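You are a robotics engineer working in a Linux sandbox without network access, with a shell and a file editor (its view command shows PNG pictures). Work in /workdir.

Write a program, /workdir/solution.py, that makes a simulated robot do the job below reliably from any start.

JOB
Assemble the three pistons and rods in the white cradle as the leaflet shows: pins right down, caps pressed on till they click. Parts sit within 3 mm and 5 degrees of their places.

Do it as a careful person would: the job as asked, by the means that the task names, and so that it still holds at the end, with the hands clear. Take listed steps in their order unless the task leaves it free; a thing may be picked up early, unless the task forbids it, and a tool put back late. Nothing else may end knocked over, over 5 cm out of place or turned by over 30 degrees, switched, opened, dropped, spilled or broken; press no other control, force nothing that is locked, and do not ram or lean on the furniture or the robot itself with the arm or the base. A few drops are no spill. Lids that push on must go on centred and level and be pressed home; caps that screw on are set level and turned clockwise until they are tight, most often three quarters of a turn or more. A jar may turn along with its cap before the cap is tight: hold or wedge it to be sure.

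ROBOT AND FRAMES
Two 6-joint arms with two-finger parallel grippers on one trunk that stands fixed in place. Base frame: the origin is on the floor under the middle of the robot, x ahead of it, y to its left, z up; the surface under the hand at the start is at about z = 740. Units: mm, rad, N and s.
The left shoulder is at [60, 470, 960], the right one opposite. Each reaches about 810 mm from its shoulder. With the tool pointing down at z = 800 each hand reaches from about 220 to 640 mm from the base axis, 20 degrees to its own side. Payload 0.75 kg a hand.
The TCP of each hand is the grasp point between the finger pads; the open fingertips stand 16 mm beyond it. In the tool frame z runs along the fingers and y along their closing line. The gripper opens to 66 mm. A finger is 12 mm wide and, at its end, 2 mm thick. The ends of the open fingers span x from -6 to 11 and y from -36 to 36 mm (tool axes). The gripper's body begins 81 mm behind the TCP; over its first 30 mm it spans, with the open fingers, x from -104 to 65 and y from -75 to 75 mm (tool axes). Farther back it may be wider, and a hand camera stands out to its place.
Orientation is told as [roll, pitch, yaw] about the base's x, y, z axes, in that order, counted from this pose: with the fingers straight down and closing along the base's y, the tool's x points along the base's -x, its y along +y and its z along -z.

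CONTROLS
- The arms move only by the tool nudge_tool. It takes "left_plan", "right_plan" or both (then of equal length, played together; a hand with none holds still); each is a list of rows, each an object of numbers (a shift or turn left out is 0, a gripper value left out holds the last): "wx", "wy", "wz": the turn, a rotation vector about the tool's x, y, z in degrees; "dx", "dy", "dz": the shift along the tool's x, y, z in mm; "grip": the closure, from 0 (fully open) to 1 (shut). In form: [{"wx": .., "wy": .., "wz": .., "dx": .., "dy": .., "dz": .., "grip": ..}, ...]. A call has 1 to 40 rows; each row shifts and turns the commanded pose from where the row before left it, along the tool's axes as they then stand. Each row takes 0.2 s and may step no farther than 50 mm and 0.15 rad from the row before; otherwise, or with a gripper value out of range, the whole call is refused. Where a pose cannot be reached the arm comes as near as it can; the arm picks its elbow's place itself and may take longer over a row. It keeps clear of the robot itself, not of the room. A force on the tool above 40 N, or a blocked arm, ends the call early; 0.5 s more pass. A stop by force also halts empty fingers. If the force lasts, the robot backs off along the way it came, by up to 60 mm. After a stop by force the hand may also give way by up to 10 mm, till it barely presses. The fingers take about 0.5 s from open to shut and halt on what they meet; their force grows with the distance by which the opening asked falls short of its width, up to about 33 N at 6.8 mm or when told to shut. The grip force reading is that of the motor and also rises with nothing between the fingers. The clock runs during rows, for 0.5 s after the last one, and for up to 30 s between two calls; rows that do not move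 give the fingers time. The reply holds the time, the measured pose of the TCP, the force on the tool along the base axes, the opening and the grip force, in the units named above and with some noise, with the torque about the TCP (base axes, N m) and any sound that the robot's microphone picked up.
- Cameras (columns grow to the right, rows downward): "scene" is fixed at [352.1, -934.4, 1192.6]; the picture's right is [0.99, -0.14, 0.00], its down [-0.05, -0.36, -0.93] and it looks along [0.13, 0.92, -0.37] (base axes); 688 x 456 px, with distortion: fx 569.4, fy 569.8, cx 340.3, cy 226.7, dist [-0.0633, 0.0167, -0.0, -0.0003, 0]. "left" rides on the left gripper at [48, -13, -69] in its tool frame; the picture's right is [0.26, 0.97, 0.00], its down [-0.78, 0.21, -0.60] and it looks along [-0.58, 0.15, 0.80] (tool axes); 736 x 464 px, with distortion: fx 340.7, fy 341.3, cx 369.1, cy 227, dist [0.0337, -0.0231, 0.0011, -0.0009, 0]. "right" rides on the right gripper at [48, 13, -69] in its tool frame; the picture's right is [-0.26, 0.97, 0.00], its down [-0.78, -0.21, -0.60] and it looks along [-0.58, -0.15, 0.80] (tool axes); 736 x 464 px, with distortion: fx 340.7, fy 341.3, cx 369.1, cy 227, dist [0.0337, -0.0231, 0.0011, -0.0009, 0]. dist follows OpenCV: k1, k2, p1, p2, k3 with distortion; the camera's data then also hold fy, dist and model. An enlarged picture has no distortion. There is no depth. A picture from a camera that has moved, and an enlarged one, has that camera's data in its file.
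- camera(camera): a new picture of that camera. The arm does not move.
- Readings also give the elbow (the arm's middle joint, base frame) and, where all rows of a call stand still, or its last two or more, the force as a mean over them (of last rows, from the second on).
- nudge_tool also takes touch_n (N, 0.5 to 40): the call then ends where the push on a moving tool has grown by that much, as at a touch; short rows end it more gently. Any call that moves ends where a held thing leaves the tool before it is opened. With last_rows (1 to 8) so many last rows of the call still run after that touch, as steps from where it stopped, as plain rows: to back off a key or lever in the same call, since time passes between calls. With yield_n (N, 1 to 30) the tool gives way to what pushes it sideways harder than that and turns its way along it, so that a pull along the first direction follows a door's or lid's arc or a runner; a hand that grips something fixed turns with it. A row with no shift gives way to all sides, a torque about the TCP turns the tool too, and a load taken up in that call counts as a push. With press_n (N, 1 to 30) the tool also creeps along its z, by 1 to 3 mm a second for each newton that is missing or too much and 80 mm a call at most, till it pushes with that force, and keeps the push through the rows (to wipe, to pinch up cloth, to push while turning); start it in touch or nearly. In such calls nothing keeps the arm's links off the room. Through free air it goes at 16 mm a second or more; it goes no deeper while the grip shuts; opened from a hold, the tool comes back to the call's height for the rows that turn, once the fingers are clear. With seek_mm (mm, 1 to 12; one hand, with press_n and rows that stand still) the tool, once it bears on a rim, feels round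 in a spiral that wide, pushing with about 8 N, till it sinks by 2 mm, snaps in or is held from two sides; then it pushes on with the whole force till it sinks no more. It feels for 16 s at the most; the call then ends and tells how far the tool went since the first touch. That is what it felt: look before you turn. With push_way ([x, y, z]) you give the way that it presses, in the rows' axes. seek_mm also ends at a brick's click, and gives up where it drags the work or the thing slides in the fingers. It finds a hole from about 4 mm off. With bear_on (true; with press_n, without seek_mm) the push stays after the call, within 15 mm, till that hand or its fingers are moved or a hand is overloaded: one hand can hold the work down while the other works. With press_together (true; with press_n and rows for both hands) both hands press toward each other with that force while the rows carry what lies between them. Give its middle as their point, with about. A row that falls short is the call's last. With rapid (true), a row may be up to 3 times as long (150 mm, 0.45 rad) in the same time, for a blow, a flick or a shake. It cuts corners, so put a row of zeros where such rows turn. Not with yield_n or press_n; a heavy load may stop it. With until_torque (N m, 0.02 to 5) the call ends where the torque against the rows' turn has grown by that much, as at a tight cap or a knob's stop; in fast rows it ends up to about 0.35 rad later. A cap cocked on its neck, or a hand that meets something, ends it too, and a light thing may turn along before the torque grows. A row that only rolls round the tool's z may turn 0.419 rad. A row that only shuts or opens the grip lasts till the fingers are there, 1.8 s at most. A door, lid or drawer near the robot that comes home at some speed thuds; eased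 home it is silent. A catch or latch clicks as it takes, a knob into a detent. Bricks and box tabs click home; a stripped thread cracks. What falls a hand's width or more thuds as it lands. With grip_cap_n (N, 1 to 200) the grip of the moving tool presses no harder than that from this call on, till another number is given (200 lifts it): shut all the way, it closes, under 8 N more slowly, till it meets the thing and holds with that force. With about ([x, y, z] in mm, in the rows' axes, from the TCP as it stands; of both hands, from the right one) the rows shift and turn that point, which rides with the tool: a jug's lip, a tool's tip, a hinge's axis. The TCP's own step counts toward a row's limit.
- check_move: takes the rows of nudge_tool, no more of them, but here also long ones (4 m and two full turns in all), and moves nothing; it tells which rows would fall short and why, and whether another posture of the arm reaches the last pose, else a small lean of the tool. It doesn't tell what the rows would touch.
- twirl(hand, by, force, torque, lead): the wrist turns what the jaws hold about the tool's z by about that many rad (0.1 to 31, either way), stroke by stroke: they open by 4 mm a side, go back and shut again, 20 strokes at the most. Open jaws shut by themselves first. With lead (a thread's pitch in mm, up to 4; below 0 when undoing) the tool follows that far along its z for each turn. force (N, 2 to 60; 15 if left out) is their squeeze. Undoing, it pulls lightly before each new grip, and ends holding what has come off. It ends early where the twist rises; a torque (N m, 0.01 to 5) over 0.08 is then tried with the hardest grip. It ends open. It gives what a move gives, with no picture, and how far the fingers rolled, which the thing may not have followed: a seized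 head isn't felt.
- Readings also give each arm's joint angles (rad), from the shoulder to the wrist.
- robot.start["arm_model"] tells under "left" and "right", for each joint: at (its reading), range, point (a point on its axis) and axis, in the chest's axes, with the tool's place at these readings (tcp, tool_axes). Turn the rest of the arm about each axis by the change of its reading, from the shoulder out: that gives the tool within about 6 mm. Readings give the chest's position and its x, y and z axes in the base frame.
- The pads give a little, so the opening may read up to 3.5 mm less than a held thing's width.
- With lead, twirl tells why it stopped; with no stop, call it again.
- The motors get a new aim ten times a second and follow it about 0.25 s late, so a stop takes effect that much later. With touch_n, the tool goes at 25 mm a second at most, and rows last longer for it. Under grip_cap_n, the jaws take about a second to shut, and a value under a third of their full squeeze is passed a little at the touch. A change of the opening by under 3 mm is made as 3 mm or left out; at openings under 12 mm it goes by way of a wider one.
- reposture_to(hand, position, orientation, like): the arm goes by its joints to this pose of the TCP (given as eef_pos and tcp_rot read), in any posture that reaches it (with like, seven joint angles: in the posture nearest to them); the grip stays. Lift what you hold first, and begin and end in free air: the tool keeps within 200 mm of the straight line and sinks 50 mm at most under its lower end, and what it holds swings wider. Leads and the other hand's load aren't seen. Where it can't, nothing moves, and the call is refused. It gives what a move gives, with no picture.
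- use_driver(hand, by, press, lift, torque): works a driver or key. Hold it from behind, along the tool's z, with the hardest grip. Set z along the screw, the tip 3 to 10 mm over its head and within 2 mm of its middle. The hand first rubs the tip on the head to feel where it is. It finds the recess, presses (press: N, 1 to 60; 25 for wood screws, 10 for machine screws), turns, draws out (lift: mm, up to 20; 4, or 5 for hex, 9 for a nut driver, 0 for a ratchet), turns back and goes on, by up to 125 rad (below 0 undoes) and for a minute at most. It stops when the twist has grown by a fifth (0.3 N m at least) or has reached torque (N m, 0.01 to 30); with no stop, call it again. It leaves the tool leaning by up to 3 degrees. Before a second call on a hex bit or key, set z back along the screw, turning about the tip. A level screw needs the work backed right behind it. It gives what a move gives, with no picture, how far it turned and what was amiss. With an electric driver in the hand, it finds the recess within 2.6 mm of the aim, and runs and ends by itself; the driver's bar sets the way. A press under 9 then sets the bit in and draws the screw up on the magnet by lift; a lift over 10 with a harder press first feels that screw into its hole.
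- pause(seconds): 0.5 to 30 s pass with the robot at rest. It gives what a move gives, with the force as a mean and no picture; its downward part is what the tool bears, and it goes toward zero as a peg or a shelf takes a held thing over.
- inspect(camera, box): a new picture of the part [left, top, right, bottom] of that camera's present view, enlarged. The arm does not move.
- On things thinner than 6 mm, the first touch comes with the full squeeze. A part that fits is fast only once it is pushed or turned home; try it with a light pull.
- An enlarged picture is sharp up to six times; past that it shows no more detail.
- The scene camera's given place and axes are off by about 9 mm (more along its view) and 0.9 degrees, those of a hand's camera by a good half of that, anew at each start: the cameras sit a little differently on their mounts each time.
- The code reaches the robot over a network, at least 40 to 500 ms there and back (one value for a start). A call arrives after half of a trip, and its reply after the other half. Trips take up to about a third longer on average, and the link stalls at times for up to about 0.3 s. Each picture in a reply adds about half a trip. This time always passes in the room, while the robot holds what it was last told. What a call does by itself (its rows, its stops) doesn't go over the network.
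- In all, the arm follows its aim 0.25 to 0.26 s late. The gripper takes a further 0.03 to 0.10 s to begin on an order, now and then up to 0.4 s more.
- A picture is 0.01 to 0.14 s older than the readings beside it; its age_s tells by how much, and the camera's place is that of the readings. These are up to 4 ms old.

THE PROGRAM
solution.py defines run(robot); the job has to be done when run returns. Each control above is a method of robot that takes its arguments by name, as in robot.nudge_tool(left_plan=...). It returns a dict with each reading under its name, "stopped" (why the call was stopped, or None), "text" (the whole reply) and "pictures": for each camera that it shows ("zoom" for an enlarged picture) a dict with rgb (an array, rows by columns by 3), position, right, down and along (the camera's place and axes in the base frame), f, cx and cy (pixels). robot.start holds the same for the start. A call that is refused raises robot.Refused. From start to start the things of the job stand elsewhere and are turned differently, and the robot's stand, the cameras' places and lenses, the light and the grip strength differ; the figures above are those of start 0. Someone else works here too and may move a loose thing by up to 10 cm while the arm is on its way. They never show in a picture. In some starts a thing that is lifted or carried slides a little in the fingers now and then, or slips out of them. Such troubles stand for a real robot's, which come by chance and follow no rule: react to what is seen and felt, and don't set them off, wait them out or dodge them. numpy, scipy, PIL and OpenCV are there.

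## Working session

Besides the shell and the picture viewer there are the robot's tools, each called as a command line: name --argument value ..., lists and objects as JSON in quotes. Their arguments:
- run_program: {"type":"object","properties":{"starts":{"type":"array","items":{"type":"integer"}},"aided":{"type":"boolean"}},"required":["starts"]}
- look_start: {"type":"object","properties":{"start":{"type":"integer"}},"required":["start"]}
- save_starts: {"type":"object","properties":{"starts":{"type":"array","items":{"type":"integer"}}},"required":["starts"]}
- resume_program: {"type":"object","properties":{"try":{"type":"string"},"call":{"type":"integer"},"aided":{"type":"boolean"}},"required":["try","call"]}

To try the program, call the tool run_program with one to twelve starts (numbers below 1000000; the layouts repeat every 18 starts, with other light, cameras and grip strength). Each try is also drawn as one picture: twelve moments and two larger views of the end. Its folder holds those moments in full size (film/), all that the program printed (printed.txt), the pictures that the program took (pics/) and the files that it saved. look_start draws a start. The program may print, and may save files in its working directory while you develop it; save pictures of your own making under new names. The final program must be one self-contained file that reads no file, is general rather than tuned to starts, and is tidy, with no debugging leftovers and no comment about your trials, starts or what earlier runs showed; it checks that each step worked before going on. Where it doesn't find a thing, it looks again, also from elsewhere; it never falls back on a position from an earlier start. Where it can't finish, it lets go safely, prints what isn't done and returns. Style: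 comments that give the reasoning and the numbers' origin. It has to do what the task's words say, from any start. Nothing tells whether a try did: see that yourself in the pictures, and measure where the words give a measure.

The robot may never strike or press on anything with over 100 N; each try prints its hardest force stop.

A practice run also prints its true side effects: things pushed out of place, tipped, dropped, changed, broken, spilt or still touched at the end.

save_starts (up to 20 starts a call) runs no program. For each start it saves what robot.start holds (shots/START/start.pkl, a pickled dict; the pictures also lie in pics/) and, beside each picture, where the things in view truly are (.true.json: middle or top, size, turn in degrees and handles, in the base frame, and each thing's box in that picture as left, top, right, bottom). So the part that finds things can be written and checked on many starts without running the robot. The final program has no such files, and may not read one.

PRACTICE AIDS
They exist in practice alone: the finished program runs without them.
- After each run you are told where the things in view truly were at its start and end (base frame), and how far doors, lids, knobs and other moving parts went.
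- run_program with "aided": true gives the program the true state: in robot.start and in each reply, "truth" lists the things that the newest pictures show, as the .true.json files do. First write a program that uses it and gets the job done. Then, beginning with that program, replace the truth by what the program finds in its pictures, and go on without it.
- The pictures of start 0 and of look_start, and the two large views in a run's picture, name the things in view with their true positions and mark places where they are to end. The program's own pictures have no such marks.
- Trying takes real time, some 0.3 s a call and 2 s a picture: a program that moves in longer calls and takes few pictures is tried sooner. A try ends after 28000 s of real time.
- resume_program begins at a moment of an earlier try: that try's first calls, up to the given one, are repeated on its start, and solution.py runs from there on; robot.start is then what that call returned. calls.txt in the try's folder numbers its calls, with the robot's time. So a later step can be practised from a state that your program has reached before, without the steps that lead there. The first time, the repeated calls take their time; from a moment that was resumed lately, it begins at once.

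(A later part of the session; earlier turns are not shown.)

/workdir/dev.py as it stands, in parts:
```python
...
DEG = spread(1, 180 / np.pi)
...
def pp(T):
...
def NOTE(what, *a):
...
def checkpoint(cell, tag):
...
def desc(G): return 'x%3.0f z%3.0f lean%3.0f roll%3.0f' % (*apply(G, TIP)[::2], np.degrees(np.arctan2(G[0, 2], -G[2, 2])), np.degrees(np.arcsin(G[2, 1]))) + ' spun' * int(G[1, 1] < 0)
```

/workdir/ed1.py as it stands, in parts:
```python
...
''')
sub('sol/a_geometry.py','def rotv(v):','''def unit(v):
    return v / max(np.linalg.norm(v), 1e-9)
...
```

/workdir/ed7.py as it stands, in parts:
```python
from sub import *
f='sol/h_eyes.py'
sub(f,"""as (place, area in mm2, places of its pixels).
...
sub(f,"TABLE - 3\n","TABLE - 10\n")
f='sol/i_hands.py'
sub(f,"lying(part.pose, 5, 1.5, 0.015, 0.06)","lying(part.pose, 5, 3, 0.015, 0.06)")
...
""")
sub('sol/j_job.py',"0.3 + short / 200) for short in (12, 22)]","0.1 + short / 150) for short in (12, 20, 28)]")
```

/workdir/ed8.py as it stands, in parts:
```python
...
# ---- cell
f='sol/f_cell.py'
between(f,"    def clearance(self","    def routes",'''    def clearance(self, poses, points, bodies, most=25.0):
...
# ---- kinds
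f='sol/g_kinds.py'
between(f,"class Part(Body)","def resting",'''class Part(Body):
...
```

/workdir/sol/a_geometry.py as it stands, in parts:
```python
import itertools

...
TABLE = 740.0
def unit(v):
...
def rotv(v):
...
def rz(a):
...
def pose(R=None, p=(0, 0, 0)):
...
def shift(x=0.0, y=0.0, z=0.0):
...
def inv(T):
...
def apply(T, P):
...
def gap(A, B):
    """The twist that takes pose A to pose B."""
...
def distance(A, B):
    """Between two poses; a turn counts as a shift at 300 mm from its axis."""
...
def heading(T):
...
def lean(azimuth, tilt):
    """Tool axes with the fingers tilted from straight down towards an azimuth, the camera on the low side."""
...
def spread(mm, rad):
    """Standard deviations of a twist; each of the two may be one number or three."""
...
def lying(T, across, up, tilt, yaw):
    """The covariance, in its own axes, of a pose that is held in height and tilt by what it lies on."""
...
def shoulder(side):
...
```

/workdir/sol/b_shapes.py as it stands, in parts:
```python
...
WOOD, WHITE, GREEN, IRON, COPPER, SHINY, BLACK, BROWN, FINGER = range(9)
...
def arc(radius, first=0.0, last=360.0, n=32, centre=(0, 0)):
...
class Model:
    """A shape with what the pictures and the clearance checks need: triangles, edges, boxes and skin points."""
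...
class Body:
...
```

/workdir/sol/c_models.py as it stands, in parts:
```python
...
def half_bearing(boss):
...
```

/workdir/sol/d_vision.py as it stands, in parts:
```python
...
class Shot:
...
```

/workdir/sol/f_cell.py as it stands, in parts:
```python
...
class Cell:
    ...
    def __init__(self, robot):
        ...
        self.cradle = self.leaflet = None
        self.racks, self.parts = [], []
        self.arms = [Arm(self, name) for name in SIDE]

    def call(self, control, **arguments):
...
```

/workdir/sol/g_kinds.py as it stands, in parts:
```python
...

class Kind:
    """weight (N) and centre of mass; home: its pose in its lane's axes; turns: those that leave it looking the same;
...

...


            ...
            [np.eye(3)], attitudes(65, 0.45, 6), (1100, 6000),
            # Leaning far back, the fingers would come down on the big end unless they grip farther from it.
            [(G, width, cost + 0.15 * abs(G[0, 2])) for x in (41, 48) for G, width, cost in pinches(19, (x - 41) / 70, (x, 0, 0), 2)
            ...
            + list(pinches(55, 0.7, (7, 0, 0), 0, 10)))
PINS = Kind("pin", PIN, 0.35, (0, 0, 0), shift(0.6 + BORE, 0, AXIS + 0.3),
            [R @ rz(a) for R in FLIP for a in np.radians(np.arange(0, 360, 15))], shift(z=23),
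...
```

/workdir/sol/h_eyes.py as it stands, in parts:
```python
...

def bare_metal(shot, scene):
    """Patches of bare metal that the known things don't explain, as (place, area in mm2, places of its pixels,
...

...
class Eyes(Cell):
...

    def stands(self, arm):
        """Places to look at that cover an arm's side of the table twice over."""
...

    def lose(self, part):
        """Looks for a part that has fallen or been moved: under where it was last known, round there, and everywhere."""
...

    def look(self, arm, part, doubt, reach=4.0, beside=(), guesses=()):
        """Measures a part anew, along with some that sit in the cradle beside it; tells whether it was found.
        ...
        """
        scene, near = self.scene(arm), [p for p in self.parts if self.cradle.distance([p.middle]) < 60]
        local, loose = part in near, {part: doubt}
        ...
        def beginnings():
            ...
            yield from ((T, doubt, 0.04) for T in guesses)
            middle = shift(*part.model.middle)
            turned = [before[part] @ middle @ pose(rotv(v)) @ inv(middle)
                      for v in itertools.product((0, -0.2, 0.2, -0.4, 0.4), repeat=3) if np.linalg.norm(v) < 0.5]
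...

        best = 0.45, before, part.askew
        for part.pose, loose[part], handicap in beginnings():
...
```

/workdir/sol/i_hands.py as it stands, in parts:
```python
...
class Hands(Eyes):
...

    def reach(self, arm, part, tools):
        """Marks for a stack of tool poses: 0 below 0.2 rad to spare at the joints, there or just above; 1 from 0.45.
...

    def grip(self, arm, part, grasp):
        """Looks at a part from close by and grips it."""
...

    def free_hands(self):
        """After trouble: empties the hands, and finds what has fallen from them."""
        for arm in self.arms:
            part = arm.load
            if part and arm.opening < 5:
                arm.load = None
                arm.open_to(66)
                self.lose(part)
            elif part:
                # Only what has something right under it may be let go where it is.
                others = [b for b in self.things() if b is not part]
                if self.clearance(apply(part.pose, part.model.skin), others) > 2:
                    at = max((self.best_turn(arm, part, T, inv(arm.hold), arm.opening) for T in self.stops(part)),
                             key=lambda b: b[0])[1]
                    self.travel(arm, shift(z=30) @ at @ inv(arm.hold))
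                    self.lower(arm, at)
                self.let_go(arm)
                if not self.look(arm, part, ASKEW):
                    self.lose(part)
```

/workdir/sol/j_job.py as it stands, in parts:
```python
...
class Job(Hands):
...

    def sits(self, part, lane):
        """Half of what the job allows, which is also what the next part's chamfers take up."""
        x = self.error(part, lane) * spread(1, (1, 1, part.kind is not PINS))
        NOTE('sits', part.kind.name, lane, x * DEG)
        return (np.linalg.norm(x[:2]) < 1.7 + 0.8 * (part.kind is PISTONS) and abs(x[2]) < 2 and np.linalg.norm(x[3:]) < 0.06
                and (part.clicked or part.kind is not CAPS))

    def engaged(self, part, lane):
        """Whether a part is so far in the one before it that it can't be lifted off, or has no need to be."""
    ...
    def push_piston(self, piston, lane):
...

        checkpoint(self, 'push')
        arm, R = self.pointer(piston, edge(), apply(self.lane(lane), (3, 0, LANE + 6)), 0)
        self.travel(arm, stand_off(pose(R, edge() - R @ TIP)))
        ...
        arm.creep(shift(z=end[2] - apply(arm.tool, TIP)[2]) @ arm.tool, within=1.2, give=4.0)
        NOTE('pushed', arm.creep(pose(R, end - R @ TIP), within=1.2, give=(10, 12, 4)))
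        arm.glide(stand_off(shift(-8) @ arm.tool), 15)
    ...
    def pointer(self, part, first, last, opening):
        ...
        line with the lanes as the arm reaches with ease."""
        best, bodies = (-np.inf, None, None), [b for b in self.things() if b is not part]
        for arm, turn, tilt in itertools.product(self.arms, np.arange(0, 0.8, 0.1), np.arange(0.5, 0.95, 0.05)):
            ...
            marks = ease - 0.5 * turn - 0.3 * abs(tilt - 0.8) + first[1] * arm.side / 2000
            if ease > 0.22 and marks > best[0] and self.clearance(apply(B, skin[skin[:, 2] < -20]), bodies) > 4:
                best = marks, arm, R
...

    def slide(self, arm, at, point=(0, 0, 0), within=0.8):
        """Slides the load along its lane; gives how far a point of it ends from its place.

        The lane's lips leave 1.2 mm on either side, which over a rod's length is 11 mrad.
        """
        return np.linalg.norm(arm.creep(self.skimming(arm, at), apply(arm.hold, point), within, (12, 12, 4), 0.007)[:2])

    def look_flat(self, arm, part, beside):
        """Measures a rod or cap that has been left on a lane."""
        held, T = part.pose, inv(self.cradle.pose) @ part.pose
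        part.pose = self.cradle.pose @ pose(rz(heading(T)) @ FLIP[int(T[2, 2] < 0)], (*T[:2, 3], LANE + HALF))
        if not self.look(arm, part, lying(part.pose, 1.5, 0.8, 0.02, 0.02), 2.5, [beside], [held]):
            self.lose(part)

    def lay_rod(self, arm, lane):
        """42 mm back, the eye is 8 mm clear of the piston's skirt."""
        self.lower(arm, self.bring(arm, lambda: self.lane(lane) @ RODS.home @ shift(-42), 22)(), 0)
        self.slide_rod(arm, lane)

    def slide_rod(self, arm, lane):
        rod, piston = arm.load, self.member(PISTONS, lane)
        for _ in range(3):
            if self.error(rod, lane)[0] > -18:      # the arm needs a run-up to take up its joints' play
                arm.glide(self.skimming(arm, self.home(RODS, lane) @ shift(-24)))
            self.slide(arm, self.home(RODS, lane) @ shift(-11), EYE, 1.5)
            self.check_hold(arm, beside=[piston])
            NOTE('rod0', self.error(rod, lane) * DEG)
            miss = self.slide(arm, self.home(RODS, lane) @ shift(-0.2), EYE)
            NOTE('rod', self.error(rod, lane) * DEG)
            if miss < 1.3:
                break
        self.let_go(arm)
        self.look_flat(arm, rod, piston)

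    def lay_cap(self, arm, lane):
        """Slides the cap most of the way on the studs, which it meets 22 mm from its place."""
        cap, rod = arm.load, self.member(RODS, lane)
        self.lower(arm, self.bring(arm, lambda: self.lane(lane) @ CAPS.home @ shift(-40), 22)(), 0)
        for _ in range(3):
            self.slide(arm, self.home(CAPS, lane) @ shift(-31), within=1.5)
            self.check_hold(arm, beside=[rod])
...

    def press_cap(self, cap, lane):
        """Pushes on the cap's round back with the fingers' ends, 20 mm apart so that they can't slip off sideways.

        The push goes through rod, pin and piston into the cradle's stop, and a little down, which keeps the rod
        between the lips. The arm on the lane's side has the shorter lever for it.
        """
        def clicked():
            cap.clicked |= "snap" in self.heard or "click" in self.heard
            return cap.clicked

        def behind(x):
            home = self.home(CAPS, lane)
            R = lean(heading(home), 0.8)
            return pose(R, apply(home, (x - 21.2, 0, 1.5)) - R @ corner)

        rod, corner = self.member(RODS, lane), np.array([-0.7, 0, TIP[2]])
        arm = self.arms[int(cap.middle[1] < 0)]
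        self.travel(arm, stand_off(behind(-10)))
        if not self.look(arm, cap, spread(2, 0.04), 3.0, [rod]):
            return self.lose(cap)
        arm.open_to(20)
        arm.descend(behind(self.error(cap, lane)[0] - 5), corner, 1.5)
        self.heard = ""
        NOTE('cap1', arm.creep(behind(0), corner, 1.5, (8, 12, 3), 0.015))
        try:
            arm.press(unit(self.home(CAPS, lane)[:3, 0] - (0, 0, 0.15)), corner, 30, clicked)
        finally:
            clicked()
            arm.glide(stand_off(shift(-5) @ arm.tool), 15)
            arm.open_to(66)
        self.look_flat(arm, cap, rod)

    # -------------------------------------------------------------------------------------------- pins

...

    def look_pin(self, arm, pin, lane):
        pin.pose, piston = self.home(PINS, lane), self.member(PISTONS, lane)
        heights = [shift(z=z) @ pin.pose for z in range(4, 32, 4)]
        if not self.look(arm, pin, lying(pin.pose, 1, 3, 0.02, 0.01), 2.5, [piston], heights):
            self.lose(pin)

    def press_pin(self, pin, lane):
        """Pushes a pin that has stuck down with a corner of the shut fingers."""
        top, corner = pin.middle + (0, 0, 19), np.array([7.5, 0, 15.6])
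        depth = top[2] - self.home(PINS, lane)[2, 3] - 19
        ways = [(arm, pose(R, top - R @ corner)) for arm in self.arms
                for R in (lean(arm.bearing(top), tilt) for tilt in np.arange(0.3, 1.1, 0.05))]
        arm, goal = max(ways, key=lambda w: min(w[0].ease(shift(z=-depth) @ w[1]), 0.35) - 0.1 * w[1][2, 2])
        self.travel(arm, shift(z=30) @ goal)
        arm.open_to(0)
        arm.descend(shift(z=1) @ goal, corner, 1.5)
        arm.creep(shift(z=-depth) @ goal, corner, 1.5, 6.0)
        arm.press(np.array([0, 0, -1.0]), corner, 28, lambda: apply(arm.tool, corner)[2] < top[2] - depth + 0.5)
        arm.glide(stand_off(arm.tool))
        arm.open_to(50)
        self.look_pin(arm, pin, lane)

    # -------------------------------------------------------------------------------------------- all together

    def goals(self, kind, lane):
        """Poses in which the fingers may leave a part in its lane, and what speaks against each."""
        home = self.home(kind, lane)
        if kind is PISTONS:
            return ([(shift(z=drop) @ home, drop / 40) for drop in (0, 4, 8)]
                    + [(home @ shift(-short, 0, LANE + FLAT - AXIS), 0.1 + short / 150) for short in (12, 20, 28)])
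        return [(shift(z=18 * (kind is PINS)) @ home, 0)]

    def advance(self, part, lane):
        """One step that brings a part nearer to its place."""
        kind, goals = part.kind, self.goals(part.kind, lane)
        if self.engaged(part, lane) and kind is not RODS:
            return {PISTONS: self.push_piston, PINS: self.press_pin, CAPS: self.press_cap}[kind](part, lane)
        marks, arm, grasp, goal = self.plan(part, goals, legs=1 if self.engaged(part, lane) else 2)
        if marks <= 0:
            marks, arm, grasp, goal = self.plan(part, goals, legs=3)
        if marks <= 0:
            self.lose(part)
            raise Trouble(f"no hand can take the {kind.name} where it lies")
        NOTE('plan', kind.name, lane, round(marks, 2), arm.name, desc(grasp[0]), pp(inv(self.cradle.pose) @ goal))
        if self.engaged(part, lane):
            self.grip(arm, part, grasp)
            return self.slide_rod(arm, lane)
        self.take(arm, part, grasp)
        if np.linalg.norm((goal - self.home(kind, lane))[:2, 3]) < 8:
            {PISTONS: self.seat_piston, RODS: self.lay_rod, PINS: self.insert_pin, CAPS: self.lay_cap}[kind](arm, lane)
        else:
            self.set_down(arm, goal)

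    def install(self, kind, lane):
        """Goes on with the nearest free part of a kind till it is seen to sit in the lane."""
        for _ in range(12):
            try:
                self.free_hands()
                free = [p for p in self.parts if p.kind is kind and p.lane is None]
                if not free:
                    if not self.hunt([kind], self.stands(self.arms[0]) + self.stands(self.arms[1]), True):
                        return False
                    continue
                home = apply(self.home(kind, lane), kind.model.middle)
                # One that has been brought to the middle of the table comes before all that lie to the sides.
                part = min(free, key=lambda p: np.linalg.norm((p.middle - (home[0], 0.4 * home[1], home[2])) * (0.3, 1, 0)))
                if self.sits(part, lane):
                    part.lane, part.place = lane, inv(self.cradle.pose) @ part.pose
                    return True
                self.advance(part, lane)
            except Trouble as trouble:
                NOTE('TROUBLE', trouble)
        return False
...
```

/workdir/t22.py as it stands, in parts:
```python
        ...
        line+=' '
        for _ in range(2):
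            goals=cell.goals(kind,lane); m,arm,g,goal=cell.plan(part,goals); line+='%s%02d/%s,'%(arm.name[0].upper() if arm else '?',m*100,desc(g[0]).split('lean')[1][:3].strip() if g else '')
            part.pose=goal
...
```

```bash
cd /workdir && cat > ed9.py <<'E'
from sub import *
f='sol/g_kinds.py'
between(f,"            # Leaning far back","PINS = Kind",'''            [*shank_pinches(), *pinches(55, 0.7, (7, 0, 0), 0, 10)])
''')
sub(f,"class Kind:",'''def shank_pinches():
    """As near to a rod's centre of mass as the fingers' lean lets them come without meeting the big end."""
    big_end, fingers = Body(Model(half_bearing(13.4)), np.eye(4)), Model(finger_solids(19)).skin
    for x in (41, 47, 55):
        for G, width, cost in pinches(19, (x - 41) / 70, (x, 0, 0), 2):
            if big_end.distance(apply(G, fingers)).min() > -1:
                yield G, width, cost + 0.15 * abs(G[0, 2])


class Kind:''')

f='sol/h_eyes.py'
between(f,"def bare_metal","    def stands",'''def strange(shot, scene):
    """Over a view's grid: what the known things don't explain, which of them each pixel shows, and its place.

    Wood is warm in colour even where stained or shaded, and metal isn't. On the cradle, metal isn't green, and it is
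    darker than white faces that are turned the same way.
    """
    view = shot.views[0]
    rgb, uv = view.grid()
    _, stuff, normal, owner = (a.reshape(*rgb.shape[:2], *a.shape[1:]) for a in cast(shot.placed(scene), view.rays(uv)))
    P = on_plane(shot, view, uv, TABLE + 15).reshape(rgb.shape)
    within = (P[..., 0] > 210) & (P[..., 0] < 850) & (np.abs(P[..., 1]) < 620)
    total = rgb.sum(-1) + 12
    warm = (rgb[..., 0] - rgb[..., 2]) / total
    # The known things may lie 2 mm beside where they are thought to.
    rim = np.ones((2 * int(0.7 * view.f / (shot.pose[2, 3] - TABLE) + 0.5) + 1,) * 2)

    def inner(mask):
        return cv2.erode(mask.astype(np.uint8), rim) > 0

    wood = inner((owner < 0) | (stuff == BROWN)) & within
    metal = wood & (warm < 0.72 * np.median(warm[wood])) if wood.sum() > 500 else np.zeros_like(wood)
    metal |= inner(stuff == GREEN) & (likeness(rgb, GREEN) < 0.5)
    for way in np.r_[np.eye(3), -np.eye(3)]:
        white = inner((stuff == WHITE) & (normal @ (way @ shot.pose[:3, :3]) > 0.9))
        if white.sum() > 100:
            metal |= white & (total < 0.7 * np.median(total[white]))
    return metal, owner, P


def patches(shot, scene):
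    """Unexplained patches, as (place, area in mm2, places of its pixels, whether it shows whole)."""
    view, (metal, owner, P) = shot.views[0], strange(shot, scene)
    count, labels = cv2.connectedComponents(cv2.dilate(metal.astype(np.uint8), np.ones((3, 3))))
    rays = apply(inv(shot.pose), P)
    area = (3 / view.f) ** 2 * rays[..., 2] ** 3 / np.linalg.norm(rays, axis=2)
    masks = [metal & (labels == k) for k in range(1, count)]
    free = cv2.erode((owner < len(scene)).astype(np.uint8), np.ones((7, 7)), borderValue=0) > 0
    return [(P[m].mean(0), area[m].sum(), P[m], free[m].all()) for m in masks]


class Eyes(Cell):
    """Finds the parts and keeps their poses up to date."""

    def glance(self, arm, *targets):
        """A shot whose camera is set right by as much of the cradle as shows in it."""
        shot = arm.shoot(*targets)
        Fit([shot], {shot: CAMERA_SPREAD}, [self.cradle], self.scene(arm), 4.0)
        return shot

    def recognise(self, arm, kinds, fallen, place, reach=0.0, pixels=None):
        """Of these kinds, the part that best fits an enlarged picture at a place or within reach of it, after its merit."""
        shot = self.glance(arm, (place, 2.6 * max(k.model.radius for k in kinds) + 2 * reach + 20 + 30 * fallen))
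        eye, scene, found = shot.pose[:3, 3], self.scene(arm), [(0, None)]
        metal, _, grid = strange(shot, scene)
        aside = self.cradle.distance((*place[:2], TABLE + 3))

        def raised(point, height):
            return eye + (point - eye) * (height - eye[2]) / (point[2] - eye[2])

        def covers(part, points):
            return cast(shot.placed([part] + scene), apply(inv(shot.pose), points) / apply(inv(shot.pose), points)[:, 2:])[3] == 0

        def weigh(part, doubt):
            fit = Fit([shot], {part: doubt}, [], scene + [part], 3.0)
            # A pose that is free in all ways fits a little better even where it is wrong.
            merit = (fit.share[part] - 0.08 * part.askew) * (fit.shown[part] > 4 * part.model.radius) * self.possible(part)
            if merit > 0.4 and pixels is not None:      # it has to cover the patch: a cap also fits a rod's end
                merit *= ramp(covers(part, pixels).mean(), 0, 0.7 - 0.3 * fallen)
            if merit > 0.4 and fallen:                  # and it has to be more than some of the cradle's edges
                covered = covers(part, grid.reshape(-1, 3))
                merit *= ramp(metal.ravel()[covered].sum() / (covered.sum() + 1), 0, 0.15)
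            NOTE('recognise', fit, part, place, merit)
            found.append((merit, part))

        floors = [0] * int(not fallen or aside > -reach - 2) + [7, LANE] * int(fallen and aside < reach + 10)
        for kind, floor in itertools.product(kinds, floors):
            for rest in [kind.laid] + [T for T in kind.rests if fallen and distance(T, kind.laid) > 5]:
                height = TABLE + floor + apply(rest, kind.model.middle)[2]
                # A step of the turn moves the model's ends by about 5 mm.
                count = 1 if kind is PINS and rest[2, 2] > 0.9 else int(1.2 * kind.model.radius)
                poses = [pose(rz(a), (*raised(place, height)[:2], TABLE + floor)) @ rest for a in np.arange(count) * 2 * np.pi / count]
                for T in search(shot, kind.model, poses, reach + 12 + 0.3 * kind.model.radius, scene, 3 - fallen):
                    middle = apply(T, kind.model.middle)
                    weigh(Part(kind, shift(*raised(middle, height) - middle) @ T), lying(T, 6, 4, 0.015, 0.15))
        for kind in kinds if fallen and max(f[0] for f in found) < 0.75 else ():
            model, spot = kind.model, raised(place, TABLE + kind.rests[0][2, 3] + (18 if aside < 20 else 4))
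            poses = [pose(R, spot) @ shift(*-model.middle) for R in kind.tumbles]
            rough = search(shot, model, poses, reach + 15 + 0.3 * model.radius, (), 24, 2.2)
            poses = [shift(*unit(spot - eye) * depth) @ near for T in rough for near in jostled(model, T, 0.15, 1) for depth in (0, -14, 14)]
            for T in distinct(search(shot, model, poses, 6, scene, len(poses)))[:6]:
                weigh(Part(kind, T, True), ASKEW)
        return max(found, key=lambda f: f[0])

    def possible(self, part):
        """Whether a pose keeps out of the table, by what one picture tells of height, and off the other parts."""
        return (apply(part.pose, part.model.skin)[:, 2].min() > TABLE - 10
                and all(np.linalg.norm(part.middle - p.middle) > 12 for p in self.parts if p.kind is part.kind and p is not part))

    def missing(self):
        return [k for k in KINDS if sum(p.kind is k for p in self.parts) < 3]

    def hunt(self, kinds, stands, fallen=False, least=0.55):
        """Looks from one stand (arm, place) after another till all three of each of these kinds are known."""
        for arm, place in stands:
            if not set(kinds) & set(self.missing()):
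                break
            self.face(arm, np.array([*place[:2], TABLE]), 0, 0.05, 270)
            shot = self.glance(arm)
            NOTE('hunt', shot, self.scene(arm))
            for spot, area, pixels, whole in sorted(patches(shot, self.scene(arm)), key=lambda p: np.linalg.norm(p[0][:2] - place[:2])):
                # With its shank behind a finger, a rod's big end looks like a cap. Out of its rack, a part may mirror
                # the table or lie half hidden.
                likely = [k for k in self.missing() if k in kinds and (whole or k is not CAPS)
                          and max(40, k.patch[0] / (1 + 3 * fallen)) < area < k.patch[1]]
                # Beyond 45 degrees from straight down, parts hide one another; a later stand will do better.
                if likely and np.linalg.norm(spot[:2] - shot.pose[:2, 3]) < 1.1 * (shot.pose[2, 3] - TABLE):
                    merit, part = self.recognise(arm, likely, fallen, spot, 0, pixels)
                    self.parts += [part] * int(merit > least)

''')
sub(f,"def strange(",'''def jostled(model, T, step, steps):
    """A pose, and those that are turned from it about the model's middle by up to so many steps."""
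    middle, marks = shift(*model.middle), range(-steps, steps + 1)
    return [T @ middle @ pose(rotv(step * np.array(v))) @ inv(middle)
            for v in itertools.product(marks, repeat=3) if np.linalg.norm(v) < 1.25 * steps]


def distinct(poses):
    """Without those that would come to the same fit as an earlier one."""
    kept = []
    for T in poses:
        kept += [T] * all(distance(T, other) > 70 for other in kept)
    return kept


def strange(''')
between(f,"    def lose(self","    def look(self",'''    def comb(self, near):
        """Looks everywhere for what is missing, from a place outward: first for a sure fit, then for a fair one."""
        round_it = [np.clip(near[:2] + step, (280, -560), (720, 560)) for step in ((0, 0), (-90, 0), (0, 110), (0, -110), (90, 0))]
        channels = [apply(self.cradle.pose, (x, y, 0))[:2] for x in (-110, 20) for y in (-45, 45)]
        wide = [stand for arm in self.arms for stand in self.stands(arm) + [(arm, place) for place in channels]]
        stands = [(self.nearer(place), place) for place in round_it] + sorted(wide, key=lambda s: np.linalg.norm(s[1] - near[:2]))
        self.hunt(KINDS, stands[:10], True, 0.66)
        self.hunt(KINDS, stands, True, 0.56)

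    def lose(self, part):
        """Looks for a part that has fallen or been moved: right under where it was last known, and then everywhere."""
        self.parts.remove(part)
        known, under = len(self.parts), np.r_[part.middle[:2], TABLE + 30]
        self.face(self.nearer(under), under, 0, 0.05, 240)
        merit, found = self.recognise(self.nearer(under), [part.kind], True, under, 35)
        self.parts += [found] * int(merit > 0.66)
        self.comb(under)
        for found in self.parts[known:]:
            found.pose = min((found.pose @ pose(R) for R in FLIP), key=lambda T: distance(T, part.pose))
            found.missed, found.unsure = part.missed, part.kind is PISTONS and (part.unsure or distance(found.pose, part.pose) > 100)
            self.falls += [under, found.middle]
            NOTE('found', found.kind.name, pp(found.pose), found.askew, found.unsure)

    def find_clip(self, piston):
        """Sees whether a piston's upper hole has the clip in it, by the edge of that ring all round at 6 mm.

        With the clip this edge has a contrast of 0.2 or more, without it 0.04 or less. Straight down the hole, other
        rims pass for it; from far aside it is hidden.
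        """
        arm = self.nearer(piston.middle)
        for turn, tilt in ((0, 0.25), (0.6, 0), (-0.6, 0.5)):
            self.face(arm, piston.middle, turn, tilt, 180)
            if not self.look(arm, piston, ASKEW):
                return self.lose(piston)
            upright = piston.pose @ pose(FLIP[int(piston.pose[2, 2] < 0)])
            mouth = upright @ shift(BORE, 0, FLAT - 0.3)
            shot = arm.shoot((mouth[:3, 3], 50))
            rim = shot.ring(mouth, 8.6)
            seen = cast(shot.placed(self.scene(arm)), rim / rim[:, 2:])[0] > rim[:, 2] - 3
            if 0.22 < arm.slant(mouth) < 0.85 and seen.mean() > 0.7:
                tones = [[shot.tone(mouth @ shift(x, y), r + more)[seen] for more in (-0.45, 0.45, 1.25)]
                         for r, x, y in itertools.product((5.8, 6, 6.2), *[(-0.3, 0, 0.3)] * 2)]
                contrast = max(np.percentile(np.abs(on - inside) - np.abs(on - farther), 35) for inside, on, farther in tones)
                NOTE('clip', contrast, arm.slant(mouth))
                piston.pose, piston.unsure = upright @ pose(FLIP[int(contrast > 0.1)]), False
                return

''')
between(f,"            middle = shift(*part.model.middle)\n            turned","        best = 0.45",'''            others = [b for b in scene if b is not part]
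            yield from ((T, ASKEW, 0.1) for T in search(shot, part.model, jostled(part.model, before[part], 0.2, 2), 16, others, 6))

''')
sub(f,"self.cradle.distance([p.middle])","self.cradle.distance(p.middle)")
sub('sol/f_cell.py',"        self.racks, self.parts = [], []\n","        self.racks, self.parts = [], []\n        self.falls = []     # places where something may have been hit by a falling part\n")

f='sol/i_hands.py'
between(f,"    def reach(self","    def grip(self",'''    def marks(self, arm, part, at, grasps):
        """From 0 to 1, for each like-looking turn of a part at a pose and for each grasp.

        They are 0 below 0.2 rad to spare at the joints, there or just above, and nearly full from 0.45 rad and with
        4 mm of room round the hand. A pose in which the hand has missed the part counts for less, so that the next
        try has another view and grip.
        """
        holds, widths, _ = (np.array(column) for column in zip(*grasps))
        tools = (at @ part.kind.turns[:, None] @ holds).reshape(-1, 4, 4)
        ease = np.minimum(arm.ease(tools), arm.ease(shift(z=35) @ tools) + 0.05) * (tools[:, 2, 2] < -0.2)
        marks = (ease > 0.2) * (0.92 * np.minimum(ease / 0.45, 1) + 0.1 * np.minimum(ease, 0.8))
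        for T in part.missed:
            marks *= 1 - 0.3 * (np.linalg.norm((tools - T)[:, :3] * (100, 100, 100, 0.5), axis=(1, 2)) < 40)
        # Where a part seems to lie below the table, the arm's reckoning is off by that much, and so is the table.
        tools = shift(z=max(0, TABLE - apply(at, part.model.skin)[:, 2].min())) @ tools
        for width in set(widths):
            skin, those = arm.hand(span(width))[1].skin, (marks > 0) & (np.resize(widths, len(marks)) == width)
            if those.any():
                room = np.minimum(self.clearance(tools[those], skin, self.things(but=part), 4),
                                  self.clearance(tools[those], skin[skin[:, 2] < -110] - (0, 0, 60), [TRUNK], 4))
                marks[those] *= np.maximum(room, 0) / 4
        return marks.reshape(-1, len(grasps))

    def best_turn(self, arm, part, at, G, width):
        """Marks for one grasp on a part at a pose, and the like-looking pose that gets them."""
        marks = self.marks(arm, part, at, [(G, width, 0)])
        return marks.max(), at @ part.kind.turns[marks.argmax()]

    def stops(self, part, all_ways=False):
        """Free places within reach of both arms: the near end of the middle lane, and the table before the cradle.

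        To turn a part over, it may be set down in all ways, in the middle of the table or nearer to where it is.
        """
        def free(T):
            return self.clearance(shift(z=15) @ T, part.model.skin, [b for b in self.parts if b is not part]) > 14

        rest, radius = part.kind.rests[0], part.model.radius
        lane = self.cradle.pose @ shift(-158 + part.model.middle[0] - part.model.skin[:, 0].min(), 0, LANE)
        sites = [self.cradle.pose @ shift(x - radius, y) for x in (-190, -250) for y in (0, 70, -70, 200, -200)]
        sites = [T for T in sites if free(T @ rest)]
        if not all_ways:
            return [T @ rest for T in [lane] * int(free(lane @ rest)) + sites][:2]
        sites = sites[:1] + sorted(sites[1:], key=lambda T: abs(T[1, 3] - 250 * np.sign(part.middle[1])))[:1]
        return [T @ pose(rz(a)) @ rest for T in sites for rest in part.kind.rests for a in np.arange(8) * np.pi / 4]

    def plan(self, part, goals, stops):
        """The first leg of the best way to one of some goals (pose, cost), as (worth, arm, grasp, pose to bring it to).

        A way's worth is the product of its grasps' marks at both their ends; each stop on it costs a third.
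        """
        grasps = part.kind.grasps
        poses = [T for T, _ in goals] + [T for T in stops if distance(T, part.pose) > 15]
        marks = np.array([[self.marks(arm, part, T, grasps).max(0) for arm in self.arms] for T in [part.pose, *poses]])
        here, there = marks[0], marks[1:]
        legs = there * [1 - cost for _, _, cost in grasps]
        worth = np.array([1 - cost for _, cost in goals] + [0] * (len(poses) - len(goals)))
        for _ in range(4):
            holding = (legs * worth[:, None, None]).max(0)
            worth[len(goals):] = (there * holding).max((1, 2))[len(goals):] * 2 / 3
        ways = here * legs * worth[:, None, None]
        n, a, g = np.unravel_index(ways.argmax(), ways.shape)
        return ways.max(), self.arms[a], grasps[g], poses[n]

''')
sub(f,"worth = np.array([1 - cost for _, cost in goals] + [0] * (len(poses) - len(goals)))","worth = np.array([1.0 - cost for _, cost in goals] + [0] * (len(poses) - len(goals)))")
between(f,"    def free_hands","",'''    def free_hands(self):
        """After trouble: empties the hands, and finds what has fallen from them."""
        for arm in self.arms:
            part = arm.load
            if part and arm.opening < 5:
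                arm.load = None
                arm.glide(shift(z=30) @ arm.tool)
                arm.open_to(66)
                self.lose(part)
            elif part:
                # Only what has something right under it may be let go where it is.
                if self.clearance(part.pose, part.model.skin, self.things(but=part)) > 2:
                    for all_ways in (False, True):
                        marks, at = max((self.best_turn(arm, part, T, inv(arm.hold), arm.opening)
                                         for T in self.stops(part, all_ways)), key=lambda b: b[0])
                        if marks > 0:
                            break
                    self.travel(arm, shift(z=30) @ at @ inv(arm.hold))
                    self.lower(arm, at)
                self.let_go(arm)
                if not self.look(arm, part, ASKEW):
                    self.lose(part)


''')

f='sol/j_job.py'
between(f,"    def sits(self","    def engaged",'''    def sits(self, part, lane):
        """Well within what the job allows; a rod's eye also has to be within what the pin's chamfer takes up."""
        x = self.error(part, lane) * spread(1, (1, 1, part.kind is not PINS))
        NOTE('sits', part.kind.name, lane, x * DEG)
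        return (np.linalg.norm(x[:2]) < (1.9 if part.kind is RODS else 2.5) and abs(x[2]) < 2 and np.linalg.norm(x[3:]) < 0.06
                and not part.unsure and (part.clicked or part.kind is not CAPS))

''')
sub(f,"        checkpoint(self, 'push')\n","")
sub(f,"        NOTE('pushed', arm.creep(pose(R, end - R @ TIP), within=1.2, give=(10, 12, 4)))","        arm.creep(pose(R, end - R @ TIP), within=1.2, give=(10, 12, 4))")
sub(f,"best, bodies = (-np.inf, None, None), [b for b in self.things() if b is not part]","best, bodies = (-np.inf, None, None), self.things(but=part)")
sub(f,"self.clearance(apply(B, skin[skin[:, 2] < -20]), bodies)","self.clearance(B, skin[skin[:, 2] < -20], bodies)")
between(f,"    def slide(self","    def press_cap",'''    def slide(self, arm, at, point=(0, 0, 0), within=0.8):
        """Slides the load along its lane, whose lips leave 1.2 mm on either side; over a rod's length that is 11 mrad."""
        arm.creep(self.skimming(arm, at), apply(arm.hold, point), within, (12, 12, 4), 0.007)

    def look_flat(self, arm, part, beside):
        """Measures a rod or cap that has been left on a lane. A low view tells little of how far along it is."""
        held, T = part.pose, inv(self.cradle.pose) @ part.pose
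        part.pose = self.cradle.pose @ pose(rz(heading(T)) @ FLIP[int(T[2, 2] < 0)], (*T[:2, 3], LANE + HALF))
        if arm.slant(part.pose) > 0.8:
            self.face(arm, part.middle, 0, 0.1, 190)
        if not self.look(arm, part, lying(part.pose, 1.5, 0.25, 0.003, 0.02), 2.5, [beside], [held]):
            self.lose(part)

    def lay_rod(self, arm, lane):
        """42 mm back, the eye is 8 mm clear of the piston's skirt."""
        self.lower(arm, self.bring(arm, lambda: self.lane(lane) @ RODS.home @ shift(-42), 22)(), 0)
        self.slide_rod(arm, lane)

    def slide_rod(self, arm, lane):
        """It never goes back: the shoulder's play would then lift the eye. 1 mm past its place the eye meets the crown."""
        rod, piston = arm.load, self.member(PISTONS, lane)
        if self.error(rod, lane)[0] < -14:
            self.slide(arm, self.home(RODS, lane) @ shift(-11), EYE, 1.5)
        self.check_hold(arm, beside=[piston])
        NOTE('rod0', self.error(rod, lane) * DEG)
        self.slide(arm, self.home(RODS, lane) @ shift(0.2), EYE)
        NOTE('rod', self.error(rod, lane) * DEG)
        self.let_go(arm)
        self.look_flat(arm, rod, piston)

    def lay_cap(self, arm, lane):
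        """Slides the cap most of the way on the studs, which it meets 22 mm from its place."""
        cap, rod = arm.load, self.member(RODS, lane)
        self.lower(arm, self.bring(arm, lambda: self.lane(lane) @ CAPS.home @ shift(-40), 22)(), 0)
        self.slide(arm, self.home(CAPS, lane) @ shift(-31), within=1.5)
        self.check_hold(arm, beside=[rod])
        self.heard = ""
        self.slide(arm, self.home(CAPS, lane) @ shift(-6), within=1.2)
        NOTE('cap', self.error(cap, lane) * DEG)
        self.let_go(arm)
        self.look_flat(arm, cap, rod)

''')
between(f,"    def press_cap","    # -------------------------------------------------------------------------------------------- pins",'''    def press_cap(self, cap, lane):
        """Pushes on the cap's round back with the fingers' ends, 20 mm apart so that they can't slip off sideways.

        The push goes through rod, pin and piston into the cradle's stop, and a little down, which keeps the rod
        between the lips. The arm whose shoulder is nearer to the lane's line has the shorter lever for it.
        """
        def clicked():
            cap.clicked |= "snap" in self.heard or "click" in self.heard
            return cap.clicked

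        def behind(x):
            home = self.home(CAPS, lane)
            R = lean(heading(home), 0.8)
            return pose(R, apply(home, (x - 21.2, 0, 1.5)) - R @ CORNER)

        rod = self.member(RODS, lane)
        arm = min(self.arms, key=lambda a: abs(apply(inv(self.lane(lane)), shoulder(a.side))[1]))
        self.travel(arm, stand_off(behind(-10)))
        if not self.look(arm, cap, ASKEW if cap.askew else lying(cap.pose, 1.5, 0.25, 0.01, 0.02), 3.0, [rod]):
            return self.lose(cap)
        arm.open_to(20)
        arm.descend(behind(self.error(cap, lane)[0] - 5), CORNER, 1.5)
        arm.creep(behind(0), CORNER, 1.5, (8, 12, 3), 0.015)
        with contextlib.suppress(Trouble):      # where the robot ends the push by itself, the cap may still be home
            arm.press(unit(self.home(CAPS, lane)[:3, 0] - (0, 0, 0.15)), CORNER, 36, clicked)
        arm.glide(stand_off(shift(-5) @ arm.tool), 15)
        arm.open_to(66)
        if clicked():
            cap.pose = self.home(CAPS, lane)
        self.look_flat(arm, cap, rod)

''')
between(f,"    def look_pin","    # -------------------------------------------------------------------------------------------- all together",'''    def look_pin(self, arm, pin, lane):
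        """Sees how far a pin stands out, by where on the hole's axis its black bore shows: from 35 degrees aside or
        more, that is a disc at least e times darker than the rim, and nothing else there comes near a fifth of that."""
        piston = self.member(PISTONS, lane)
        for turn in (None, 0, 0.5):
            pin.pose = shift(z=27) @ self.home(PINS, lane)      # the hand keeps clear of the most that it may stand out
            if turn is not None:
                self.face(arm, apply(piston.pose, (BORE, 0, FLAT)), turn, 0.6, 180)
            pin.pose = self.home(PINS, lane)
            if arm.slant(pin.pose @ shift(z=19)) > 0.7 and self.look(arm, piston, lying(piston.pose, 0.8, 0.3, 0.005, 0.008), 2.5):
                top = self.home(PINS, lane) @ shift(z=19)
                shot = arm.shoot((apply(top, (0, 0, 12)), 80))
                places = [top @ shift(*play, z) for z in np.arange(-3, 32, 0.5) for play in [(0, 0), *arc(0.5, n=6)]]
                contrasts = [np.percentile(shot.tone(T, 5) - shot.tone(T, 3), 20) for T in places]
                NOTE('bore', max(contrasts), gap(top, places[np.argmax(contrasts)])[:3])
                if max(contrasts) > 0.45:
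                    pin.pose, pin.askew = places[np.argmax(contrasts)] @ shift(z=-19), False
                    return
        self.lose(pin)

    def press_pin(self, pin, lane):
        """Pushes a pin that has stuck down with a corner of the shut fingers. If it then still stands on the rod's
        eye, 27 mm out, the rod is shifted under it."""
        top, corner = pin.middle + (0, 0, 19), np.array([7.5, 0, 15.6])
        depth = top[2] - self.home(PINS, lane)[2, 3] - 19
        pin.presses += 1
        if depth > 20 and pin.presses % 2 == 0:
            self.advance(self.member(RODS, lane), lane)
            return self.look_pin(self.nearer(top), pin, lane)
        ways = [(arm, pose(R, top - R @ corner)) for arm in self.arms
                for R in (lean(arm.bearing(top), tilt) for tilt in np.arange(0.3, 1.1, 0.05))]
        arm, goal = max(ways, key=lambda w: min(w[0].ease(shift(z=-depth) @ w[1]), 0.35) - 0.1 * w[1][2, 2])
        self.travel(arm, shift(z=30) @ goal)
        arm.open_to(0)
        arm.descend(shift(z=1) @ goal, corner, 1.5)
        arm.creep(shift(z=-depth) @ goal, corner, 1.5, 6.0)
        arm.press(np.array([0, 0, -1.0]), corner, 28, lambda: apply(arm.tool, corner)[2] < top[2] - depth + 0.5)
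        arm.glide(stand_off(arm.tool))
        arm.open_to(50)
        self.look_pin(arm, pin, lane)

''')
between(f,"    def advance(self","",'''    def advance(self, part, lane):
        """One step that brings a part nearer to its place."""
        kind, goals, engaged = part.kind, self.goals(part.kind, lane), self.engaged(part, lane) and not part.unsure
        if engaged and kind is not RODS:
            return {PISTONS: self.push_piston, PINS: self.press_pin, CAPS: self.press_cap}[kind](part, lane)
        if part.unsure:     # to where one of its holes looks up
            goals = [(T @ pose(R), 0) for T in self.stops(part) for R in FLIP]
        worth, arm, grasp, goal = self.plan(part, goals, [] if engaged else self.stops(part))
        if worth < 0.06 and not engaged:
            worth, arm, grasp, goal = self.plan(part, goals, self.stops(part) + self.stops(part, True))
        if worth <= 0:
            self.lose(part)     # it may lie otherwise than it seemed to
            raise Trouble(f"no hand can take the {kind.name} where it lies")
        NOTE('plan', kind.name, lane, round(worth, 2), arm.name, desc(grasp[0]), pp(inv(self.cradle.pose) @ goal))
        if engaged:
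            self.grip(arm, part, grasp)
            return self.slide_rod(arm, lane)
        self.take(arm, part, grasp)
        if any(goal is T for T, _ in goals) and np.linalg.norm((goal - self.home(kind, lane))[:2, 3]) < 8:
            {PISTONS: self.seat_piston, RODS: self.lay_rod, PINS: self.insert_pin, CAPS: self.lay_cap}[kind](arm, lane)
        else:
            self.set_down(arm, goal)

    def check(self, part):
        """Looks again at a part that was seen to sit; if it no longer does, it counts as loose."""
        lane, arm = part.lane, self.nearer(part.middle)
        self.face(arm, part.middle, 0, 0.2, 190)
        if part.kind in (RODS, CAPS):
            self.look_flat(arm, part, self.member(PISTONS if part.kind is RODS else RODS, lane))
        else:
            (self.look_pin if part.kind is PINS else self.look_piston)(arm, part, lane)
        if not self.sits(part, lane):
            part.lane = None

    def to_do(self):
        """In the leaflet's order. The middle piston goes first, as it needs most room for the hand; after that the
        middle lane comes last, as its near end is where parts change hands."""
        return [(kind, lane) for kind in KINDS for lane in ((0, 1, -1) if kind is PISTONS else (1, -1, 0))
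                if not any(p.kind is kind and p.lane == lane for p in self.parts)]

    def work(self):
        """One step of the job."""
        self.free_hands()
        if self.missing():
            self.comb(self.cradle.middle)
        if self.missing():
            raise Trouble(f"a {self.missing()[0].name} is not to be found")
        falls, self.falls = self.falls, []
        for lane in (-1, 0, 1):
            # Only the last part in a lane can be knocked out of its place, and a pin not even then.
            last = max((p for p in self.parts if p.lane == lane), key=lambda p: KINDS.index(p.kind), default=None)
            if last and last.kind in (PISTONS, RODS) and any(last.distance((*place[:2], last.middle[2])) < 45 for place in falls):
                self.check(last)
        kind, lane = self.to_do()[0]
        home = apply(self.home(kind, lane), kind.model.middle)
        # A part that has been brought to the lane or to the middle of the table comes before all that lie to the sides.
        part = min((p for p in self.parts if p.kind is kind and p.lane is None),
                   key=lambda p: min(np.linalg.norm((p.middle - (home[0], 0.4 * home[1], 0)) * (0.3, 1, 0)),
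                                     3 * np.linalg.norm(p.middle - home) - 100))
        if part.unsure and abs(part.pose[2, 2]) > 0.4:
            self.find_clip(part)
        if self.sits(part, lane):
            part.lane, part.place = lane, inv(self.cradle.pose) @ part.pose
            checkpoint(self, f'{kind.name}{lane}')
        elif part in self.parts:
            self.advance(part, lane)

    def assemble(self):
        """A part takes two to four steps where all goes well, and a piston that has fallen over up to eight more."""
        self.calibrate()
        self.survey()
        checkpoint(self, 'survey')
        self.rest()

    def rest(self):
        steps = collections.Counter()
        while self.to_do():
            steps[self.to_do()[0]] += 1
            if max(steps.values()) > 20:
                raise Trouble("the same part has been tried too often")
            try:
                self.work()
            except Trouble as trouble:
                NOTE('TROUBLE', trouble)

''')
sub('sol/a_geometry.py',"import itertools","import collections\nimport contextlib\nimport itertools")
sub('t22.py',"cell.plan(part,goals)","cell.plan(part,goals,cell.stops(part))")
sub('t22.py',"range(2):","range(3):")
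E
python3 ed9.py && ./mk.sh dev.py exp.py && time python3 t22.py
```

```text
 0 | L43/44,s L84/28, L47/12,R76/52,s | R58/25,L95/170, R90/150, R34/5,L52/40, | L99/-40, L65/-50,R98/55, L84/55, | R65/170,L100/10, R97/20, R77/140,
 1 | L43/32,R69/41,s L53/48,s L59/16,R93/40, | R56/15,L90/30, R94/10, R59/0,R88/30, | L97/55, L66/-35,R99/-35, L57/-35,R85/55, | R66/0,L99/150, R100/10, R65/-5,R99/30,
 2 | L43/28,R68/41,s L55/48,s L59/16,R93/40, | R58/5,L90/30, R94/15, R87/150, | L97/55, L66/-35,R99/-35, L57/-35,R86/60, | R66/-5,L99/150, R96/5, R86/15,
 3 | L42/28,R66/48,s L68/40, L58/12,R92/40, | R58/15,L92/25, R93/20, R56/30, | L99/-50, L66/-50,R99/40, L56/-50,R84/55, | R66/0,L100/30, R97/10, R86/20,
 4 | L37/28,R58/48,s L63/44, L52/16,R90/52, | R54/30,L90/30, R91/20, R45/10,R71/40, | L98/55, L65/-50,R98/45, L57/-50,R85/55, | R66/5,L99/150, R96/10, R84/160,
 5 | L43/28,R68/41,s L62/40, L59/12,R93/40, | R60/5,L91/25, R94/15, R69/30, | L98/60, L66/-50,R99/-35, L57/-50,R85/55, | R66/-18,L100/30, R96/5, R82/20,
 6 | L36/24,L57/41,s L80/28, L51/12,R84/40, | R57/20,L93/20, R90/25, R24/30,R42/45, | L99/-45, L65/-50,R98/-45, L77/60, | R66/5,L100/20, R97/15, R63/5,R97/150,
 7 | L40/24,R62/48,s L77/28, L58/16,R95/40, | R60/10,L93/20, R92/15, R58/45, | L99/-45, L66/-50,R99/-40, L74/65, | R66/0,L100/20, R97/10, R67/150,
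 8 | L40/28,R63/44,s L57/44, L56/28,R95/40, | R54/30,L90/30, R93/15, R53/5,R81/35, | L97/55, L66/-50,R99/-40, L56/-50,R85/55, | R66/0,L99/150, R98/10, R65/-5,R98/150,
 9 | L42/44,s L84/28, L55/12,R88/40, | R57/25,L94/15, R92/20, R32/25,R62/45, | L99/45, L65/-50,R98/-45, L84/55, | R66/5,L100/15, R98/15, R92/145,
10 | L36/24,L57/41,s L80/28, L51/12,R84/40, | R59/15,L93/20, R91/25, R41/45, | L99/-45, L65/-50,R98/-45, L77/60, | R66/10,L100/20, R95/10, R64/5,R97/150,
11 | L42/32,R67/44,s L49/48,s L59/20,R93/40, | R54/20,L88/30, R94/10, R54/0,R82/35, | L85/55, L66/-40,R99/-35, L57/-40,R85/55, | R66/0,L99/150, R96/5, R75/165,
12 | L38/24,L59/41,s L79/28, L51/12,R83/40, | R57/30,L94/170, R91/150, R21/150,L36/45, | L99/45, L65/-50,R98/50, L83/55, | R66/10,L100/15, R96/15, R63/5,L97/150,
13 | L40/28,R63/41,s L58/32,s L58/24,R96/40, | R59/5,L91/30, R93/20, R48/0,R72/40, | L98/60, L66/-50,R99/-40, L57/-50,R85/55, | L97/150, R98/10, R93/160,
14 | L39/28,R62/48,s L68/40, L56/24,R94/40, | R58/170,L92/25, R93/20, R46/10,R71/40, | L99/-50, L65/-50,R98/-40, L57/-50,R85/55, | R66/0,L100/30, R97/10, R79/160,
15 | L42/28,R67/48,s L72/32, L59/12,R93/40, | R59/10,L92/25, R93/15, R54/20,R89/150, | L99/-50, L66/-50,R99/40, L57/-50,R85/55, | R66/0,L100/25, R99/10, R67/165,
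16 | L41/32,R64/45,s L55/44,s L58/12,R92/40, | R56/25,L91/30, R93/15, R47/5,R72/40, | L98/55, L66/-50,R99/-40, L57/-50,R85/55, | L99/30, R99/10, R66/35,
17 | L46/28,R73/44, L56/44, L60/16,R94/40, | R57/15,L90/30, R95/10, R87/30, | L98/55, L66/-50,R99/35, L64/-50,R96/60, | R66/-5,L100/30, R99/5, R66/-5,R99/155,
real	1m34.779s
user	1m33.931s
sys	0m0.935s
```

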